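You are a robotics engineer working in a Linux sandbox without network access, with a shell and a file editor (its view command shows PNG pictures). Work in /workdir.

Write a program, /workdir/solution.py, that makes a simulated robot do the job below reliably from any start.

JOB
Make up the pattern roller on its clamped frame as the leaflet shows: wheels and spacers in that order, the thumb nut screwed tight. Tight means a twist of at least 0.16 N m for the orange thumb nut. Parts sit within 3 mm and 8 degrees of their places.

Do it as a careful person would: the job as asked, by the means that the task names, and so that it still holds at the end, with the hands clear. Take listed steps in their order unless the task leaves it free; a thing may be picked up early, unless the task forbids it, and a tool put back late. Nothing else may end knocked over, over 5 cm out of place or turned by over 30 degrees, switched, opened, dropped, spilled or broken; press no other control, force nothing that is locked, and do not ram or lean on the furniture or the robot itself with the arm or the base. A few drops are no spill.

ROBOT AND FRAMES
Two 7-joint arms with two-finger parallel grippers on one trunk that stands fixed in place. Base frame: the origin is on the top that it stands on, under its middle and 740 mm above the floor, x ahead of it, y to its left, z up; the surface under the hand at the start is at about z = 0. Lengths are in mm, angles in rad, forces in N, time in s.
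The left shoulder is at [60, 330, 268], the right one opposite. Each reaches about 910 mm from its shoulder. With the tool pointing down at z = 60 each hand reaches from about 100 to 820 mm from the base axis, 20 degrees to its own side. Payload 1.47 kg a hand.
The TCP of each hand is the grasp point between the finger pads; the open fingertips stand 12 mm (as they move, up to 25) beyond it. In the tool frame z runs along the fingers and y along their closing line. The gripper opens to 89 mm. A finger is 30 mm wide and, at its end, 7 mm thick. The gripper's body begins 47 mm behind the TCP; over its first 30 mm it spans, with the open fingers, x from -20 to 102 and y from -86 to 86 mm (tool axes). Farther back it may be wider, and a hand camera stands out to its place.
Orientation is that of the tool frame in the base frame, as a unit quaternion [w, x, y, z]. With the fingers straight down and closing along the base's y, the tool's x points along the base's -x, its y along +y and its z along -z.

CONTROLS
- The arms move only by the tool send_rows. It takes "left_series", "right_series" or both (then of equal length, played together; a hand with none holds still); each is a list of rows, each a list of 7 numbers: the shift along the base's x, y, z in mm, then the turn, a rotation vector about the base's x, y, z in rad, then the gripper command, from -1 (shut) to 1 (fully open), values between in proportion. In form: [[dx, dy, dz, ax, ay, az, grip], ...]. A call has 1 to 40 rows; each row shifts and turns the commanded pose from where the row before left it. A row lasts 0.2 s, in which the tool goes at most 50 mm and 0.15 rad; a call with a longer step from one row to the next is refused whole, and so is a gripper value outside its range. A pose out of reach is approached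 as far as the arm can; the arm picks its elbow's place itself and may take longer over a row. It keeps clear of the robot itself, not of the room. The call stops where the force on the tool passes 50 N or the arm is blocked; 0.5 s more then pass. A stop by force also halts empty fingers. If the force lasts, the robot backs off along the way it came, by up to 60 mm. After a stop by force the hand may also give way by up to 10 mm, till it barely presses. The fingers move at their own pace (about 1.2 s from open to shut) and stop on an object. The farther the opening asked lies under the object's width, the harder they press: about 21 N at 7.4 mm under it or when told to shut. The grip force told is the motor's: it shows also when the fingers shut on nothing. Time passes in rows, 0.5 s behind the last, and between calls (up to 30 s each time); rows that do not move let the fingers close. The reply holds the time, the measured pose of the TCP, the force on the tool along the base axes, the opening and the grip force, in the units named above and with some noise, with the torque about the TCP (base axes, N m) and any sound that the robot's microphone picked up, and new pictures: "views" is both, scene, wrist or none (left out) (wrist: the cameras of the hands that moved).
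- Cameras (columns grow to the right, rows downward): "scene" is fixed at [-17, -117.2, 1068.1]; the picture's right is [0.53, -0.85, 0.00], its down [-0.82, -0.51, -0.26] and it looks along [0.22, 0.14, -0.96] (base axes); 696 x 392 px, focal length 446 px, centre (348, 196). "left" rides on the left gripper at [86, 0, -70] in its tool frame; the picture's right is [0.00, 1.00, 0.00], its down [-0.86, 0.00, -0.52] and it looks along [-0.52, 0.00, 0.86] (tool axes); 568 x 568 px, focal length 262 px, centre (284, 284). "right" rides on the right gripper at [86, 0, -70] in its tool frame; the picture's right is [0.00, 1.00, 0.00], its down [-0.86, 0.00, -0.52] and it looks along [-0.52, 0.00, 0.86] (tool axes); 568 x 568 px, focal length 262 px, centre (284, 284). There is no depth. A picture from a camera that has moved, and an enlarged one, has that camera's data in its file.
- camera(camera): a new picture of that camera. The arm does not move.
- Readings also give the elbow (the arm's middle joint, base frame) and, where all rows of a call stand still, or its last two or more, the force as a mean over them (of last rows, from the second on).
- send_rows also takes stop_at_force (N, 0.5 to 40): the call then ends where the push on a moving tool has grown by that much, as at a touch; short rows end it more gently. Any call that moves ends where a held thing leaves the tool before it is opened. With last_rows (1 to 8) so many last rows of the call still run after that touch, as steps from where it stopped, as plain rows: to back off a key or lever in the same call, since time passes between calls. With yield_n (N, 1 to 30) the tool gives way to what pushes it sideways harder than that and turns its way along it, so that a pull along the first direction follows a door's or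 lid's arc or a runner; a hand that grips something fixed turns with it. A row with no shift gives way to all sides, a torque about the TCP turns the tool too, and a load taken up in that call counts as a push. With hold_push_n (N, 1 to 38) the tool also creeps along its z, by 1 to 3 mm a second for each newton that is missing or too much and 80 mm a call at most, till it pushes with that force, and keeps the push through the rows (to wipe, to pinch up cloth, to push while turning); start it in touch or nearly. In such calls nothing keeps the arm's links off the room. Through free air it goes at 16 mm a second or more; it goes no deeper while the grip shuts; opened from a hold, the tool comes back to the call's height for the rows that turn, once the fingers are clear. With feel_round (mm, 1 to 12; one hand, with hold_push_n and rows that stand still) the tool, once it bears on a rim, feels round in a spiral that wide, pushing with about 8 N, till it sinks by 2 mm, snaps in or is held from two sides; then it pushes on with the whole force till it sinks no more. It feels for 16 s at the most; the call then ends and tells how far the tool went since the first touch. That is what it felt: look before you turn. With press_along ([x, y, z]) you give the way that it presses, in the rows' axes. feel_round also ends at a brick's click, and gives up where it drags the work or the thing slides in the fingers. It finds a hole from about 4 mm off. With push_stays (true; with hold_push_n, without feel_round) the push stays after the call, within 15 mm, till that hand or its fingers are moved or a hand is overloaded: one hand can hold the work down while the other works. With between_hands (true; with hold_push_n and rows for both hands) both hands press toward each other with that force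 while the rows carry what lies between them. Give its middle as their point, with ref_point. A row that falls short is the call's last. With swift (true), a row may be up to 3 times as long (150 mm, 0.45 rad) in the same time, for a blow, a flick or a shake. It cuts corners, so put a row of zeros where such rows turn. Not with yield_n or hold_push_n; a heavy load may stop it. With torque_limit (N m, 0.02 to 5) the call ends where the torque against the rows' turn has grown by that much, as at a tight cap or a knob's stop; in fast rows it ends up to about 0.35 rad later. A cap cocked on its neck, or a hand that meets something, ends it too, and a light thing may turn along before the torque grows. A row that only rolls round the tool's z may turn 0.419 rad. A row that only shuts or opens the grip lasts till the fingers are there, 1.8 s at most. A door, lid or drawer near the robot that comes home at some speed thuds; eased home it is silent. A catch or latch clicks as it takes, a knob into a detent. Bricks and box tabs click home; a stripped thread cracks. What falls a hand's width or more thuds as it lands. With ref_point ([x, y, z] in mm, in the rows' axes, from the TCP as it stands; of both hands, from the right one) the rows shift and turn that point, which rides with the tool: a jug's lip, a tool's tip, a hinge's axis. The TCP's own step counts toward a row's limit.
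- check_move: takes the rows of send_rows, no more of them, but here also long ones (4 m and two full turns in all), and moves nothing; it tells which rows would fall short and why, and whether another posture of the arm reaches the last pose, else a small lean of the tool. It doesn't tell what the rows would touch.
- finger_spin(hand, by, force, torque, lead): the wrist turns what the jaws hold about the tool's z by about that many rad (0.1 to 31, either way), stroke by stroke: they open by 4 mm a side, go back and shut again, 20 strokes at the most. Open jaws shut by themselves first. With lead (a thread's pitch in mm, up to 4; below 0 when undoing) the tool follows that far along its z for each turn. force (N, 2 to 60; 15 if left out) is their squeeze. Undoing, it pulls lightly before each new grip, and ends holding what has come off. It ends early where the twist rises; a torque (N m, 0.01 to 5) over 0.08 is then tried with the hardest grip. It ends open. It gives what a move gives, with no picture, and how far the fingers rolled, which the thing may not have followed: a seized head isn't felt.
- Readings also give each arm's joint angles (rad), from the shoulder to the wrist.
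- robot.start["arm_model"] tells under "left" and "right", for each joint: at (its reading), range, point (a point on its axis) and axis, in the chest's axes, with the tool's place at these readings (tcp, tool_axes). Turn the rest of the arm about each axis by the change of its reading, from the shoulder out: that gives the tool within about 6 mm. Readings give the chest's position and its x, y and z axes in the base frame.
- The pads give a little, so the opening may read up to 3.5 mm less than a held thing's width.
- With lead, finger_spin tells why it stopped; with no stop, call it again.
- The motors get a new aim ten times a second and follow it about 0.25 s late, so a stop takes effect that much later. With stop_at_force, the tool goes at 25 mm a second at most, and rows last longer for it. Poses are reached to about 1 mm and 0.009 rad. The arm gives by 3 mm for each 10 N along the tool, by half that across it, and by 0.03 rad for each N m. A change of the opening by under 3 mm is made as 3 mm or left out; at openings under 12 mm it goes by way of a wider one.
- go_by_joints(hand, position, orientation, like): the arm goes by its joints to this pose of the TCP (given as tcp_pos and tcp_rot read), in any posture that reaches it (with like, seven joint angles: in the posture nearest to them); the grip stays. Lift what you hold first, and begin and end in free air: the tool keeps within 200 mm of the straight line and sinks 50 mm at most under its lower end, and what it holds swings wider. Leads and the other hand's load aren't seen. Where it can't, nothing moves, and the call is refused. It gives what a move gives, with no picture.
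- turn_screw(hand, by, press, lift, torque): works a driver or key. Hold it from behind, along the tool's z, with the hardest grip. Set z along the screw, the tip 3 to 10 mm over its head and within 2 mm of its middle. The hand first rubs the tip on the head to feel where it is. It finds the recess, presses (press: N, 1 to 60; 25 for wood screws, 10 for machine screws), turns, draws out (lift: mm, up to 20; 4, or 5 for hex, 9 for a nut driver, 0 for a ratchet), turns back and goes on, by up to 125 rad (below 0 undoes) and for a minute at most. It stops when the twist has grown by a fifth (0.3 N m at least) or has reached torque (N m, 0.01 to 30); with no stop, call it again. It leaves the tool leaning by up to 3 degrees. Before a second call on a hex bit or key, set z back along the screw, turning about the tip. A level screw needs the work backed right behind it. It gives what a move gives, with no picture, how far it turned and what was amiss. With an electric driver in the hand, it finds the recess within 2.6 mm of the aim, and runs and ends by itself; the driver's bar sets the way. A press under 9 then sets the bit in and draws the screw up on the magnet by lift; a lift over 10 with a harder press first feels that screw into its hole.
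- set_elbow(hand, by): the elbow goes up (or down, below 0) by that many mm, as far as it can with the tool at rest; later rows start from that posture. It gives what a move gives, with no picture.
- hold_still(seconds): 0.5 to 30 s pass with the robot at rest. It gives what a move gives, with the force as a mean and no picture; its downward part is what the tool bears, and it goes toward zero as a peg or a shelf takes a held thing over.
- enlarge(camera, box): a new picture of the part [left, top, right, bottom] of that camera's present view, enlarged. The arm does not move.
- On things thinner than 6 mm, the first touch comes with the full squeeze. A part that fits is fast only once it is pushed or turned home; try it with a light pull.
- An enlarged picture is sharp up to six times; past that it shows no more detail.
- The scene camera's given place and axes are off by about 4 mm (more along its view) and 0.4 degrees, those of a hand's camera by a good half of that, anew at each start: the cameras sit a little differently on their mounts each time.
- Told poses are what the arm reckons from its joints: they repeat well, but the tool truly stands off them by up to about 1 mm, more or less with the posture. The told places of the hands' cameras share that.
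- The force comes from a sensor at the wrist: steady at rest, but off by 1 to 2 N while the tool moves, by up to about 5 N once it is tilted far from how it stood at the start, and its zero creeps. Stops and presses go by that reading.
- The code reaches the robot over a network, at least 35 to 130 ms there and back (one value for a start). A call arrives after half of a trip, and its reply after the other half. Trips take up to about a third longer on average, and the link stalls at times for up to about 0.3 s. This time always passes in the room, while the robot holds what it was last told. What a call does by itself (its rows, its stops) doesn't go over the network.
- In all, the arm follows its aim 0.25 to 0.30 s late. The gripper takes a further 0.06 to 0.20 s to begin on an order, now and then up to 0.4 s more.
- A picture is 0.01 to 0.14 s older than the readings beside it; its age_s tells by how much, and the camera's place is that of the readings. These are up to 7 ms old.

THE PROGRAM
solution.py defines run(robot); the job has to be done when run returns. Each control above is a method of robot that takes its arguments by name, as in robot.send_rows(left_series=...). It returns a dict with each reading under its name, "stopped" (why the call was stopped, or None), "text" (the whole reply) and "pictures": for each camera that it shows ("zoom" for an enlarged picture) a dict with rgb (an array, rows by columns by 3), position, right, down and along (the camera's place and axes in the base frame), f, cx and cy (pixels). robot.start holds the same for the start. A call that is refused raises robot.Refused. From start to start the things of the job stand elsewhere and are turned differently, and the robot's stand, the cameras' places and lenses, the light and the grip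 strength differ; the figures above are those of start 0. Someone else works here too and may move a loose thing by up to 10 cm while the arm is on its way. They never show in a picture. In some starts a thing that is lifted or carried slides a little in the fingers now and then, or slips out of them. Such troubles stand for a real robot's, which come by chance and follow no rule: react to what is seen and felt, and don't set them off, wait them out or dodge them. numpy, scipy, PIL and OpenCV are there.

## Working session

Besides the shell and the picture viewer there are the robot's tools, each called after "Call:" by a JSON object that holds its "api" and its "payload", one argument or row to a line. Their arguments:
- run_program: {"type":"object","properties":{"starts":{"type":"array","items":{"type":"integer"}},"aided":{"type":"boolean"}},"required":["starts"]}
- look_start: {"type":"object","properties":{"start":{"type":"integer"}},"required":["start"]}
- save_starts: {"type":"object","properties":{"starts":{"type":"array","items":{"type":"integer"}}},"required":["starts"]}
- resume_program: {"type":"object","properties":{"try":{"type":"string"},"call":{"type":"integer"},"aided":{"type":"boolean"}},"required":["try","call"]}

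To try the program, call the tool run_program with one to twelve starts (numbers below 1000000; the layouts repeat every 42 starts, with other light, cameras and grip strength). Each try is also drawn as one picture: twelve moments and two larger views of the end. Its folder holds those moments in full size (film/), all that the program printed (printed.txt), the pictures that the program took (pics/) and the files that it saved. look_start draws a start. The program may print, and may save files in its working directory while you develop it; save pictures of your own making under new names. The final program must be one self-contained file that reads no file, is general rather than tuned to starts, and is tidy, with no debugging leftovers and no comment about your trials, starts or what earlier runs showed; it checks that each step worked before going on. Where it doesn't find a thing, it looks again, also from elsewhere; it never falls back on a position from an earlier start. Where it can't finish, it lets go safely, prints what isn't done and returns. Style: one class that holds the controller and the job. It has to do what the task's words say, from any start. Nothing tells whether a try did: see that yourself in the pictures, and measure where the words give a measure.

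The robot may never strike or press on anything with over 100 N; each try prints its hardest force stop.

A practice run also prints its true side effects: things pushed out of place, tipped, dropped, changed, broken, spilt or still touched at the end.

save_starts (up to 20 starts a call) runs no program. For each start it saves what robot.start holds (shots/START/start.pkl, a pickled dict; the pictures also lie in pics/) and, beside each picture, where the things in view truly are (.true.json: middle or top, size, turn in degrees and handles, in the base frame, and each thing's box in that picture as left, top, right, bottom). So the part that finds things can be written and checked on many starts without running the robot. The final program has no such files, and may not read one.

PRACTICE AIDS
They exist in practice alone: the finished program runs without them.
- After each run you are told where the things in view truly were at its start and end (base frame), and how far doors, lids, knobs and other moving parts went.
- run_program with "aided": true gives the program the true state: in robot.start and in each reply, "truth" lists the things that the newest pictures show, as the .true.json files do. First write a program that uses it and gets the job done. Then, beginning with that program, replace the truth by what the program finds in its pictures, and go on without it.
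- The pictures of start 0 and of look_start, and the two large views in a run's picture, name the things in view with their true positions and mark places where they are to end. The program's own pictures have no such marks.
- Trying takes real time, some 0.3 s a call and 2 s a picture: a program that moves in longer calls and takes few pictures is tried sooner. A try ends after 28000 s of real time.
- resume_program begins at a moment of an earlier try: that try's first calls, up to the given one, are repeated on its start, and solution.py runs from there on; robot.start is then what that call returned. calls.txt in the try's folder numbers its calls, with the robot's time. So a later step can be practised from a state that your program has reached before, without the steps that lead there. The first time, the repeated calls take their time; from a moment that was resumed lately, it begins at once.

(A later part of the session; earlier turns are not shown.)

```bash
cd /workdir; ls; ls runs; wc -l src/*; cat dev/mk.py; cat dev/trace.py
```

```text
dev
pics
runs
shots
solution.py
src
start0
view
002_start1
005_start1
006_start1
007_start37
008_start37
009_start1
010_start1
011_start1
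012_start1
013_start1
014_start1
015_start1
016_start1
017_start33
018_start33
   90 src/00_head.py
   53 src/05_init.py
  201 src/10_model.py
  121 src/15_motion.py
  149 src/20_plans.py
  211 src/30_wide.py
   95 src/40_close.py
  147 src/50_survey.py
  322 src/60_job.py
 1389 total
import glob,sys
def source(): return ''.join(open(f).read()+('\n' if i and not open(f).read().endswith('\n\n') and f!=sorted(glob.glob('/workdir/src/[0-9]*.py'))[-1] else '') for i,f in enumerate(sorted(glob.glob('/workdir/src/[0-9]*.py'))))
if __name__=='__main__':
    s=source()
    for extra in sys.argv[1:]: s+='\n\n'+open(f'/workdir/dev/{extra}.py').read()
    compile(s,'solution.py','exec')
    open('/workdir/solution.py','w').write(s)
    print(len(s.splitlines()),'lines')
import time, pickle
np.set_printoptions(precision=2,suppress=True,linewidth=200)
LOG=open('log.txt','w')
def log(*a):
    print(*a,file=LOG,flush=True)
_call=RollerJob.call
def call(self,control,**k):
    self.ncall=getattr(self,'ncall',0)+1
    try: r=_call(self,control,**k)
    except self.robot.Refused as e:
        log(self.ncall,control,'REFUSED',e);raise
    h=k.get('hand') or ('left' if 'left_series' in k else 'right' if 'right_series' in k else None)
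    extra={a:b for a,b in r.items() if a not in('text','pictures','truth','chest position','chest axes','t') and not a.startswith(('left_','right_')) and 'joints allow' not in a and b is not None}
    opts={a:b for a,b in k.items() if not a.endswith('series') and a not in('hand','position','orientation','like')}
    if h and 'left_tcp_pos' in r:
        aim=np.sum(k[h+'_series'],0)[[0,1,2,5]] if h+'_series' in k else ''
        dq=round(np.abs(np.array(k['like'])-r[h+'_joint angles']).max(),2) if 'like' in k else ''
        log(self.ncall,r['t'],control,h[0],opts,aim,dq,'->',self.position(h),'F',r[h+'_force'],'Tz',r[h+'_ft_torque'][2],'w',r[h+'_gripper_width'],r[h+'_grip_force'],str(extra)[:400] if extra else '')
    else:
        self.npic=getattr(self,'npic',0)+1
        log(self.ncall,control,opts,str(extra)[:200] if extra else '')
    if 'truth' in r: self.truth=r['truth']
    return r
RollerJob.call=call
def wrap(name,show=lambda r,s,a:r):
    f=getattr(RollerJob,name)
    def g(self,*a,**k):
        t=time.process_time()
        try: r=f(self,*a,**k)
        except Exception as e:
            log('##',name,'RAISED',repr(e));raise
        log('##',name,[x for x in a if isinstance(x,str)],show(r,self,a),f'{time.process_time()-t:.1f}s')
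        return r
    setattr(RollerJob,name,g)
def showplan(p,*_): return None if p is None else f"{p.hand} cost {p.cost:.1f} {getattr(p,'direct','')} at {p.place} tilt {np.arcsin(p.axes[2,0]):.2f} lean {np.arcsin(p.axes[2,1]):.2f} head {np.arctan2(p.axes[1,0],p.axes[0,0]):.2f} open {p.opening} q {p.postures[0]}"
def truths(s,kind):
    return [(t['centre'],t['tilt']) for t in getattr(s,'truth',[]) if {'black':'spacer','orange':'nut'}.get(t['name'].split()[0],t['name'].split()[0])==kind]
wrap('plan_grasp',showplan);wrap('plan_relay',showplan);wrap('find_tip');wrap('pick');wrap('slip_on');wrap('height_on_axle');wrap('run_nut_down');wrap('roll_range');wrap('look_at',lambda *a:'')
wrap('route',lambda r,*_:r and len(r))
wrap('find_part',lambda r,s,a:(r[0],r[1],round(float(r[2]),2),'guess',a[2],truths(s,a[1])))
wrap('find_frame');wrap('find_leaflet');wrap('refine_frame',lambda r,s,a:s.frame);wrap('survey')
wrap('inspect_load',lambda r,s,a:(r,s.load[a[0]]))
wrap('note_parts',lambda r,s,a:(a[0].camera,' '.join(f'{p.kind}({p.middle[0]:.0f},{p.middle[1]:.0f})~{p.error:.0f}' for p in s.parts),round(s.unseen.sum())))
wrap('learn_axle',lambda r,s,a:(s.stations[a[0]].foot,s.mount[a[0]][:3],s.mount[a[0]][3:]*1000))
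def checkpoint(name):
    f=getattr(RollerJob,name)
    def g(self,*a,**k):
        d={x:y for x,y in self.__dict__.items() if x not in('robot','state')}
        d['views']=[]
        d['lens']={h:Record(**{**v.__dict__,'rgb':None}) for h,v in d['lens'].items()}
        pickle.dump(d,open(f'state_{getattr(self,"ncall",0)}.pkl','wb'));log('== checkpoint',getattr(self,'ncall',0),name,a)
        return f(self,*a,**k)
    setattr(RollerJob,name,g)
checkpoint('add');checkpoint('tighten')
def restore(robot,path):
    j=RollerJob.__new__(RollerJob);j.__dict__.update(pickle.load(open(path,'rb')));j.robot=robot;j.state=robot.start
    return j
```

```bash
cd /workdir; cat src/00_head.py src/05_init.py src/10_model.py src/15_motion.py
```

```text
"""Make up the pattern roller: thread the wheels and spacers on the axle, screw the nut tight.

Lengths are in mm, angles in rad.  Poses are planned in joint space against a model of the
robot and of what the cameras have found; the last stretch of every approach is a straight,
force-guarded move.
"""
from functools import partial
from types import SimpleNamespace as Record

import cv2
import numpy as np
from scipy.optimize import least_squares, minimize
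from scipy.sparse.csgraph import dijkstra
from scipy.spatial.transform import Rotation

HANDS = ("left", "right")
UP = np.array([0.0, 0.0, 1.0])

# The kit.  Parts: outer radius and height.
WHEELS = ("green", "red", "blue", "yellow")
SIZE = {**{wheel: (26.0, 20.0) for wheel in WHEELS}, "spacer": (12.0, 12.0), "nut": (15.5, 16.0)}
COLLAR_TOP, AXLE_TOP, AXLE_RADIUS = 31.0, 162.0, 4.0
THREAD_LENGTH, PITCH = 12.8, 1.25
TIGHT = 0.16
NUT_OPENING = 46.0

# The edges of a part that show from above, as arcs (radius, depth of its eight lobes, height,
# first angle, last angle); the angle 0 faces the camera.
EDGES = {
    **{wheel: ((9.95, 0, 20, -3.14, 0), (9.95, 0, 20, 0, 3.14), (23.9, 0, 19.3, 1.7, 4.6),
               (24, 0, 19, -1.4, 1.4), (5.7, 0, 20, -3.14, 3.14)) for wheel in WHEELS},
    "spacer": ((12, 0, 11.2, 1.7, 3.14), (12, 0, 11.2, 3.14, 4.6), (12, 0, 0.5, -1.3, 0), (12, 0, 0.5, 0, 1.3),
               (11.3, 0, 12, -1.5, 1.5), (5.7, 0, 12, -3.14, 3.14)),
    "nut": ((15.25, 0.75, 13.5, 2.0, 4.3), (15.25, 0.75, 0.7, -1.2, 0), (15.25, 0.75, 0.7, 0, 1.2),
            (15.25, 0.75, 13.5, -1.2, 1.2), (13.3, 0.66, 16, -2, 0), (13.3, 0.66, 16, 0, 2)),
}

# The clamped frame, in its own axes (origin under the axle, x towards the handle):
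# middle, half sizes, whether it is an upright cylinder.
FRAME_SOLIDS = (
    ((68, 0, 6), (115, 37, 6), False),
    ((148, 0, 58), (12, 28, 59), False),
    ((135, 0, 93), (62, 14, 14), False),
    ((60, 0, 93), (20, 5, 5), False),
    ((44, 0, 55), (6, 5, 42), False),
    ((26, 0, 16), (16, 19, 9), False),
    ((0, 0, 16), (14, 0, 16), True),
    ((0, 0, 81), (4, 0, 81), True),
)

# The leaflet is an A3 sheet that leans back; places on it are (across, up) from the middle
# of its lower edge.  The four large wheel pictures are listed in the order of their steps.
SHEET_WIDTH, SHEET_HEIGHT, SHEET_LEAN = 420.0, 297.0, 0.475
WHEEL_PICTURES = ((-55, 233), (143, 234), (-53, 147), (147, 147))

# The right arm's links as capsules (link, one end, other end, radius); the left arm is its
# mirror image.  Links 0 to 3 are measured from the shoulder, 4 from the elbow, 5 and 6 from
# the wrist, all with the arm stretched upwards.
ARM_CAPSULES = (
    (0, (0, 0, -250), (0, 0, -100), 46), (0, (-55, 0, -240), (-85, 0, -240), 22),
    (1, (0, 0, -60), (0, 0, 0), 48), (1, (0, 25, 0), (0, 25, 0), 46),
    (2, (0, 80, 0), (0, 75, 130), 45), (2, (0, 35, 140), (0, 0, 150), 47), (2, (0, 0, 190), (0, 0, 190), 47),
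    (3, (0, 0, 230), (45, 20, 285), 48), (3, (52, -25, 293), (52, -25, 293), 46),
    (4, (0, -80, 0), (-77, -70, 85), 42), (4, (-77, -35, 85), (-77, 0, 90), 44), (4, (-77, 0, 130), (-77, 0, 170), 43),
    (5, (0, 0, -140), (0, 0, -110), 42), (5, (0, -30, -90), (0, -52, -60), 33), (5, (0, -50, -30), (0, -48, 0), 35),
    (6, (0, -5, 0), (0, 25, 0), 42), (6, (-38, 10, 5), (-38, 10, 5), 42), (6, (-76, 0, -5), (-76, 0, 55), 38),
)
# The hand without its fingers, as spheres (x, y, z, radius) in the tool's axes.
HAND_SPHERES = (
    *((x, y, -57, 10) for x in (-15, 15) for y in (-42, -21, 0, 21, 42)),
    *((0, y, -78, 28) for y in (-26, 0, 26)), (0, -20, -104, 33), (0, 20, -104, 33),
    (0, -10, -132, 38), (0, 10, -132, 38), (0, 0, -165, 39), (0, -42, -164, 11), (0, 42, -164, 11),
    (-42, 0, -99, 25), (91, 0, -81, 21), (68, 0, -101, 7), (52, 0, -111, 7),
)
PALM, FULL_OPENING, FINGER_HALF_WIDTH = 47.0, 89.0, 15.0
LENS = np.array([86.0, 0.0, -70.0])
PARKED = np.array([0.0, -0.2, 0.0, 0.95, 0.0, 2.3, 0.0])
ROLL = np.eye(7)[6]
LEVERS = np.array([750.0, 750.0, 450.0, 550.0, 250.0, 260.0, 110.0])  # how far each joint moves the hand
RELAY_COST = 2.8  # of setting a part down and taking it again, on the scale of the postures' costs

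# The trunk between the arms: middle, half sizes, upright cylinder or not, lean about y.
TRUNK_SOLIDS = (
    ((0, 0, 23), (49, 0, 23), True, 0.0),
    ((0, 0, 65), (42, 0, 22), True, 0.0),
    ((5, 0, 97), (66, 27, 11), False, 0.0),
    ((-77, 0, 105), (34, 0, 19), True, 0.0),
    ((-95, 0, 480), (16, 16, 400), False, -0.24),
    ((-150, 0, 900), (130, 110, 130), False, 0.0),
)


class RollerJob:
    """Controls the robot and does the job."""

    def __init__(self, robot):
        self.robot = robot
        self.state = robot.start
        self.arm = {hand: self.build_arm(hand) for hand in HANDS}
        self.grip = {hand: 1.0 for hand in HANDS}
        self.load = {hand: None for hand in HANDS}
        self.mount = {camera: np.zeros(6) for camera in robot.start["pictures"]}
        self.lens = {hand: self.lens_of(hand) for hand in HANDS}
        self.table_colour = {}
        self.views = []
        self.frame = self.leaflet = self.table = None
        self.parts = []
        self.stack = []
        self.stations = {}
        self.failures = []
        self.spots = np.stack(np.meshgrid(np.arange(-200, 1000, 20.0), np.arange(-900, 900, 20.0), 0.0), -1).reshape(-1, 3)
        self.unseen = np.ones(len(self.spots))
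        self.rest = {hand: PARKED for hand in HANDS}
        self.random = np.random.default_rng(0)

    # ------------------------------------------------------------------ readings

    def call(self, control, **arguments):
        """Use a control and keep its readings."""
        reply = getattr(self.robot, control)(**arguments)
        if "left_tcp_pos" in reply:
            self.state = reply
        return reply

    def position(self, hand):
        return np.array(self.state[hand + "_tcp_pos"], float)

    def axes(self, hand):
        return Rotation.from_quat(np.roll(self.state[hand + "_tcp_rot"], -1)).as_matrix()

    def posture(self, hand):
        return np.array(self.state[hand + "_joint angles"]) * self.arm[hand].sense

    def opening(self, hand):
        return self.state[hand + "_gripper_width"]

    @staticmethod
    def partner(hand):
        return HANDS[1 - HANDS.index(hand)]

    def stack_top(self):
        return COLLAR_TOP + sum(SIZE[kind][1] for kind in self.stack)

    # ------------------------------------------------------------------ the robot's model

    def build_arm(self, hand):
        """Link lengths, joint senses and limits from the robot's own description."""
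        model = self.robot.start["arm_model"][hand]
        turn, shift, points, axes = Rotation.identity(), np.zeros(3), [], []
        for point, axis, reading in zip(model["point"], model["axis"], model["at"]):
            points.append(turn.apply(point) + shift)
            axes.append(turn.apply(axis))
            turn = turn * Rotation.from_rotvec(-reading * np.array(axis))
            shift = points[-1] - turn.apply(point)
        sense = np.sign(np.sum(axes, 1))
        spheres = [(link, *(np.array(a) + share * np.subtract(b, a)) * (1, sense[0], 1), radius)
                   for link, a, b, radius in ARM_CAPSULES
                   for share in np.linspace(0, 1, 1 + int(np.ceil(np.linalg.norm(np.subtract(b, a)) / radius)))]
        return Record(shoulder=points[0] + self.robot.start["chest position"], upper=points[3] - points[0],
                      fore=points[4] - points[3], wrist=points[6] - points[4], sense=sense,
                      tool=np.linalg.norm(turn.apply(model["tcp"]) + shift - points[6]),
                      limits=np.sort(np.array(model["range"]) * sense[:, None], 1), spheres=np.array(spheres))

    @staticmethod
    def turned(axis, angles):
        """Rotation matrices about the x (0), y (1) or z axis (2)."""
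        angles = np.asarray(angles, float)
        i, j = (axis + 1) % 3, (axis + 2) % 3
        turns = np.zeros(angles.shape + (3, 3))
        turns[..., axis, axis] = 1
        turns[..., i, i] = turns[..., j, j] = np.cos(angles)
        turns[..., j, i], turns[..., i, j] = np.sin(angles), -np.sin(angles)
        return turns

    def pointing(self, heading, tilt=0.0):
        """Tool axes: fingers down, camera side towards heading and raised by tilt."""
        return self.turned(2, heading) @ self.turned(1, -np.asarray(tilt)) @ np.diag([1.0, -1.0, -1.0])

    def links(self, hand, postures):
        """Origins and axes of the links 0 to 6 and of the tool, for rows of joint angles."""
        arm, postures = self.arm[hand], np.atleast_2d(postures)
        axes = [np.broadcast_to(np.eye(3), (len(postures), 3, 3))]
        for joint in range(7):
            axes.append(axes[-1] @ self.turned(2 - joint % 2, postures[:, joint]))
        axes[7] = axes[7] * (-1, -1, 1)
        shoulder = np.broadcast_to(arm.shoulder, (len(postures), 3))
        elbow = shoulder + axes[3] @ arm.upper
        wrist = elbow + axes[4] @ arm.fore
        tcp = wrist + axes[6] @ arm.wrist + arm.tool * axes[7][:, :, 2]
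        return np.stack([shoulder] * 4 + [elbow, wrist, wrist, tcp], 1), np.stack(axes, 1)

    def solve(self, hand, position, axes, swing=0.0, branch=1):
        """Joint angles for tool poses, NaN where there are none.

        swing turns the wrist about the tool away from the arm's plane; branch (1 or -1) is
        the side on which the elbow stands.  All arguments may be arrays of equal length.
        """
        arm = self.arm[hand]
        flange = axes * (-1, -1, 1)
        outward = np.einsum("...ji,...j->...i", flange, (position - arm.shoulder) * (1, 1, 0))
        roll = self.wrapped(np.pi - np.arctan2(outward[..., 1], outward[..., 0]) + swing)
        sixth = flange @ self.turned(2, -roll)
        span = position - arm.tool * axes[..., 2] - sixth @ arm.wrist - arm.shoulder
        upper, fore = np.linalg.norm(arm.upper), np.linalg.norm(arm.fore)
        with np.errstate(invalid="ignore"):
            elbow = np.arccos((np.sum(span ** 2, -1) - upper ** 2 - fore ** 2) / (2 * upper * fore))
            elbow += np.arctan2(arm.upper[0], arm.upper[2]) - np.arctan2(arm.fore[0], arm.fore[2])
            inner = self.turned(1, -elbow) @ arm.upper + arm.fore
            local = np.einsum("...ji,...j->...i", sixth, span)
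            pitch = self.wrapped(np.arctan2(-local[..., 0], local[..., 2]) - branch * np.arccos(
                inner[..., 2] / np.hypot(local[..., 0], local[..., 2])))
        fifth = sixth @ self.turned(1, -pitch)
        local = np.einsum("...ji,...j->...i", fifth, span) * np.sign(inner[..., :1])
        twist = np.arctan2(-local[..., 1], local[..., 0])
        third = fifth @ self.turned(2, -twist) @ self.turned(1, -elbow)
        side = np.where(third[..., 2, 0] > 0, -1.0, 1.0)
        postures = np.stack(np.broadcast_arrays(
            np.arctan2(side * third[..., 1, 2], side * third[..., 0, 2]),
            side * np.arccos(np.clip(third[..., 2, 2], -1, 1)),
            np.arctan2(side * third[..., 2, 1], -side * third[..., 2, 0]), elbow, twist, pitch, roll), -1)
        within = np.all((postures > arm.limits[:, 0] + 0.08) & (postures < arm.limits[:, 1] - 0.08), -1)
        return np.where(within[..., None], postures, np.nan)

    @staticmethod
    def wrapped(angles):
        return (angles + np.pi) % (2 * np.pi) - np.pi

    @staticmethod
    def finger_reach(opening):
        """How far the fingertips stand beyond the TCP; the linkage draws them in as they open."""
        return np.sqrt(55.0 ** 2 - (opening / 2 - 9.0) ** 2) - 29.9

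    def hand_spheres(self, opening, load=None):
        """The hand, its fingers and what they hold as spheres (x, y, z, radius) in the tool's axes."""
        tip, inner = self.finger_reach(opening), opening / 2
        knuckle = np.array([0, 44 + 0.39 * opening, tip - 68 - 0.1 * opening, 10])
        hinge = np.array([0, inner + 9, tip - 44, 12])
        finger = [*((x, inner + 3.5, tip - 3.5, 3.7) for x in (-11.5, -4, 4, 11.5)),
                  *((x, inner + 6.5, tip - depth, 7.5) for x in (-8, 8) for depth in (15, 29)),
                  hinge, (hinge + knuckle) / 2, knuckle]
        held = [] if load is None else [(*load.foot - (0, 0, 8), SIZE[load.kind][0] + 2)]
        return np.vstack([HAND_SPHERES, finger, np.array(finger) * (1, -1, 1, 1), *held])

    def body(self, hand, postures, opening, load=None):
        """The arm as spheres: middles for each posture, radii and the links they belong to."""
        spheres = np.vstack([self.arm[hand].spheres, np.insert(self.hand_spheres(opening, load), 0, 7, 1)])
        link = spheres[:, 0].astype(int)
        origins, axes = self.links(hand, postures)
        return origins[:, link] + np.einsum("nmij,mj->nmi", axes[:, link], spheres[:, 1:4]), spheres[:, 4], link

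    def robot_spheres(self, hands=HANDS):
        """Middles and radii of the spheres of these arms as they stand."""
        bodies = [self.body(hand, self.posture(hand), self.opening(hand), self.load[hand]) for hand in hands]
        return np.vstack([middles[0] for middles, _, _ in bodies]), np.hstack([radii for _, radii, _ in bodies])

    # ------------------------------------------------------------------ the room's model

    def fixtures(self):
        """Trunk, frame, stack and leaflet as solids (middle, axes, half sizes, round, berth)."""
        solids = [(middle, self.turned(1, lean), half, is_round, 3.0) for middle, half, is_round, lean in TRUNK_SOLIDS]
        if self.frame is not None:
            solids += [(self.placed(self.frame, middle), self.turned(2, self.frame[2]), half, is_round, 2.0)
                       for middle, half, is_round in FRAME_SOLIDS]
            if self.stack:
                half = (self.stack_top() - COLLAR_TOP) / 2
                solids.append(((*self.frame[:2], COLLAR_TOP + half), np.eye(3), (SIZE["red"][0], 0, half), True, 1.0))
        if self.leaflet is not None:
            turn = self.turned(2, self.leaflet[2])
            leaning = turn @ self.turned(0, -SHEET_LEAN)
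            solids += [(self.placed(self.leaflet, self.on_sheet((0, SHEET_HEIGHT / 2))) + 20 * leaning[:, 1], leaning,
                        (SHEET_WIDTH / 2, 23, SHEET_HEIGHT / 2), False, 10.0),
                       (self.placed(self.leaflet, (0, 135, 70)), turn, (SHEET_WIDTH / 2 - 10, 58, 70), False, 8.0)]
        return solids

    def loose_solids(self, ignore=None):
        """The parts that lie on the table, as solids."""
        return [(part.middle, np.eye(3), (SIZE[part.kind][0], 0, part.middle[2]), True, 2.0)
                for part in self.parts if part is not ignore]

    @staticmethod
    def distances(points, solids):
        """For each point the least distance to any solid, less that solid's berth."""
        least = np.full(points.shape[:-1], np.inf)
        for middle, axes, half, is_round, berth in solids:
            local = np.abs((points - middle) @ axes)
            if is_round:
                local[..., 0], local[..., 1] = np.hypot(local[..., 0], local[..., 1]), -1e3
            local -= half
            outside = np.sqrt(np.sum(np.maximum(local, 0) ** 2, -1))
            least = np.minimum(least, outside + np.minimum(local.max(-1), 0) - berth)
        return least

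    def hand_room(self, paths, axes, opening, solids):
        """The free room round the bare hand at the points of paths, each with its own tool axes."""
        spheres = self.hand_spheres(opening)
        middles = paths[..., None, :] + (spheres[:, :3] @ axes.swapaxes(-1, -2))[..., None, :, :]
        return (self.distances(middles, solids) - spheres[:, 3]).min(-1)

    def clearance(self, hand, postures, opening, solids, load=None, at_work=False, other=None):
        """For each posture the free room round the arm, below zero where it comes too near.

        at_work lets the hand come down to the table; other is the posture of the other arm,
        if not its present one.
        """
        middles, radii, link = self.body(hand, postures, opening, load)
        moving = link > 1
        points, sizes = middles[:, moving], radii[moving] + np.where(link[moving] < 7, 6.0, 0.0)
        gaps = np.minimum(self.distances(points, solids), points[..., 2] + at_work * 100 * (radii[moving] < 8))
        if self.table is not None:
            local = (points @ self.turned(2, self.table.yaw))[..., :2]
            gaps = np.minimum(gaps, np.minimum(local - self.table.low + 250, self.table.high + (250, 0) - local).min(-1))
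        least = (gaps - sizes).min(1)
        partner = self.partner(hand)
        others, other_radii, _ = self.body(partner, self.posture(partner) if other is None else other, self.opening(partner))
        least = np.minimum(least, self.gaps(points, radii[moving], others, other_radii).min((1, 2)) - 10)
        near, far = link < 6, link > 3
        apart = (link[far][None, :] - link[near][:, None] > 2) | ((link[far] == 7) & (link[near] == 5)[:, None])
        own = self.gaps(middles[:, near], radii[near], middles[:, far], radii[far])
        return np.minimum(least, np.where(apart, own, np.inf).min((1, 2)) - 6)

    @staticmethod
    def gaps(middles, radii, other_middles, other_radii):
        """The gaps between the spheres of two sets, posture by posture."""
        squares = (np.sum(middles ** 2, -1)[:, :, None] + np.sum(other_middles ** 2, -1)[:, None, :]
                   - 2 * middles @ other_middles.transpose(0, 2, 1))
        return np.sqrt(np.maximum(squares, 0)) - radii[:, None] - other_radii

    def in_sight(self, view, points, solids, border=8):
        """Which points lie inside a picture with neither a solid nor the robot before them."""
        points = np.atleast_2d(points)
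        seen = np.all(np.abs(self.project(view, points) - view.half) < view.half - border, -1)
        rays = points - view.position
        for middle, axes, half, is_round, _ in solids:
            half = np.array((half[0], half[0], half[2]) if is_round else half)
            origin, ways = (view.position - middle) @ axes, rays @ axes + 1e-9
            one, two = (-half - origin) / ways, (half - origin) / ways
            enter, leave = np.minimum(one, two).max(-1), np.maximum(one, two).min(-1)
            seen &= (enter > leave) | (enter > 1) | (leave < 0)
        middles, radii = view.robot[0] - view.position, view.robot[1]
        lengths = np.linalg.norm(rays, axis=-1, keepdims=True)
        along = rays / lengths @ middles.T
        squares = np.sum(middles ** 2, -1)
        blocked = (squares - along ** 2 < radii ** 2) & (along > 0) & (along < lengths) & (squares > radii ** 2)
        return seen & ~blocked.any(-1)
    # ------------------------------------------------------------------ moving

    def rows(self, hand, rows, **options):
        """Send rows of shifts and turns with the present grip; tell why they stopped, if they did."""
        series = [[*map(float, row), self.grip[hand]] for row in rows]
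        reply = self.call("send_rows", **{hand + "_series": series}, **options)
        self.check_load(hand)
        return reply["stopped"]

    def glide(self, hand, position, axes=None, guard=8.0):
        """Go straight to a pose; tell whether the tool got there without meeting anything."""
        shift = position - self.position(hand)
        turn = np.zeros(3) if axes is None else Rotation.from_matrix(axes @ self.axes(hand).T).as_rotvec()
        count = int(np.clip(np.ceil(max(np.linalg.norm(shift) / 5, np.linalg.norm(turn) / 0.1)), 1, 40))
        stopped = self.rows(hand, [np.hstack([shift, turn]) / count] * count, stop_at_force=guard)
        return not stopped or np.linalg.norm(position - self.position(hand)) < 1.0

    def set_opening(self, hand, opening):
        self.grip[hand] = float(np.clip(2 * opening / FULL_OPENING - 1, -1, 1))
        self.rows(hand, np.zeros((1, 6)))

    def check_load(self, hand):
        """Notice a part that has left the fingers."""
        load = self.load[hand]
        if load is not None and self.opening(hand) < 2 * SIZE[load.kind][0] - 9:
            self.load[hand] = None
            self.suspect(self.position(hand))
            raise RuntimeError(f"the {load.kind} part slipped out of the fingers")

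    def route(self, hand, goal, margin):
        """Postures that lead to goal by free, straight joint moves; None if none are found."""
        ends = np.array([self.posture(hand), goal])
        setting = (self.opening(hand), self.fixtures() + self.loose_solids(), self.load[hand])
        at_ends = self.clearance(hand, ends, *setting)

        def free(postures):
            away = np.abs(postures[:, None] - ends) @ LEVERS
            wanted = np.minimum(margin, (at_ends - 1 + away * margin / 500).min(1))
            return self.clearance(hand, postures, *setting) >= wanted

        def passable(one, two):
            postures = np.linspace(one, two, 2 + int(np.abs(two - one) @ LEVERS / (margin + 8)))
            return free(postures[::5]).all() and free(postures).all()

        if passable(*ends):
            return [goal]
        nodes = self.waypoints(hand, ends)
        nodes = np.vstack([ends, nodes[free(nodes)]])
        costs = np.linalg.norm((nodes[:, None] - nodes) * LEVERS, axis=-1) + 150
        if self.load[hand] is not None:
            heights = np.maximum(self.links(hand, nodes)[0][:, 7, 2] - 220, 0)
            costs += 2 * (heights[:, None] + heights)
        passed = set()
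        for _ in range(250):
            lengths, before = dijkstra(costs, indices=0, return_predecessors=True)
            if not np.isfinite(lengths[1]):
                break
            way = [1]
            while way[0] != 0:
                way.insert(0, before[way[0]])
            for one, two in zip(way, way[1:]):
                if (one, two) not in passed and not passable(nodes[one], nodes[two]):
                    costs[one, two] = costs[two, one] = np.inf
                    break
                passed.add((one, two))
            else:
                return list(nodes[way[1:]])
        return None

    def waypoints(self, hand, ends):
        """Postures through which a route between two postures may lead."""
        origins, axes = self.links(hand, ends)
        outward = np.einsum("nji,nj->ni", axes[:, 7] * (-1, -1, 1), (origins[:, 7] - origins[:, 0]) * (1, 1, 0))
        swings = ends[:, 6] - np.pi + np.arctan2(outward[:, 1], outward[:, 0])
        raised = [self.solve(hand, origins[:, 7] + lift * UP, axes[:, 7], swings) for lift in (50, 130, 230)]
        shares = self.random.uniform(size=(60, 1))
        between = ends[0] + shares * (ends[1] - ends[0])
        upright = between + self.random.uniform(0, 1, (60, 1)) * (PARKED - between) * (0, 1, 1, 1, 1, 1, 0)
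        nodes = np.vstack([*raised, upright + self.random.normal(0, 0.15, upright.shape),
                           *(end + self.random.normal(0, spread, (12, 7)) for end in ends for spread in (0.15, 0.4))])
        limits = self.arm[hand].limits
        return np.clip(nodes[np.isfinite(nodes[:, 0])], limits[:, 0] + 0.1, limits[:, 1] - 0.1)

    def travel(self, hand, goal):
        """Bring an arm to a posture through free air."""
        for margin in (22, 14, 8, 4):
            way = self.route(hand, goal, margin)
            if way is not None and all(self.swing_to(hand, posture) for posture in way):
                return
        raise RuntimeError(f"the {hand} arm found no free way")

    def swing_to(self, hand, goal):
        """A straight joint move, made in short hops so that the arm keeps to it."""
        start = self.posture(hand)
        length = np.abs((goal - start) * (1, 1, 1, 1, 1, 1, 0.4)).max()
        if length < 0.01:
            return True
        origins, axes = self.links(hand, goal)
        if length < 0.75:
            try:
                reply = self.call("go_by_joints", hand=hand, position=origins[0, 7].tolist(),
                                  orientation=np.roll(Rotation.from_matrix(axes[0, 7]).as_quat(), 1).tolist(),
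                                  like=(goal * self.arm[hand].sense).tolist())
                self.check_load(hand)
                return not reply["stopped"] and np.abs(self.posture(hand) - goal).max() < 0.3
            except self.robot.Refused:
                if length < 0.15:
                    return False
        return self.swing_to(hand, (start + goal) / 2) and self.swing_to(hand, goal)

    def park(self, hand):
        """Raise an arm out of the other one's way."""
        if np.abs(self.posture(hand) - self.rest[hand]).max() > 0.15:
            self.travel(hand, self.rest[hand])

    def bring(self, hand, posture, opening=None):
        """Bring an arm to a posture, with the other one parked."""
        self.park(self.partner(hand))
        if opening is not None:
            self.set_opening(hand, opening)
        self.travel(hand, posture)
```

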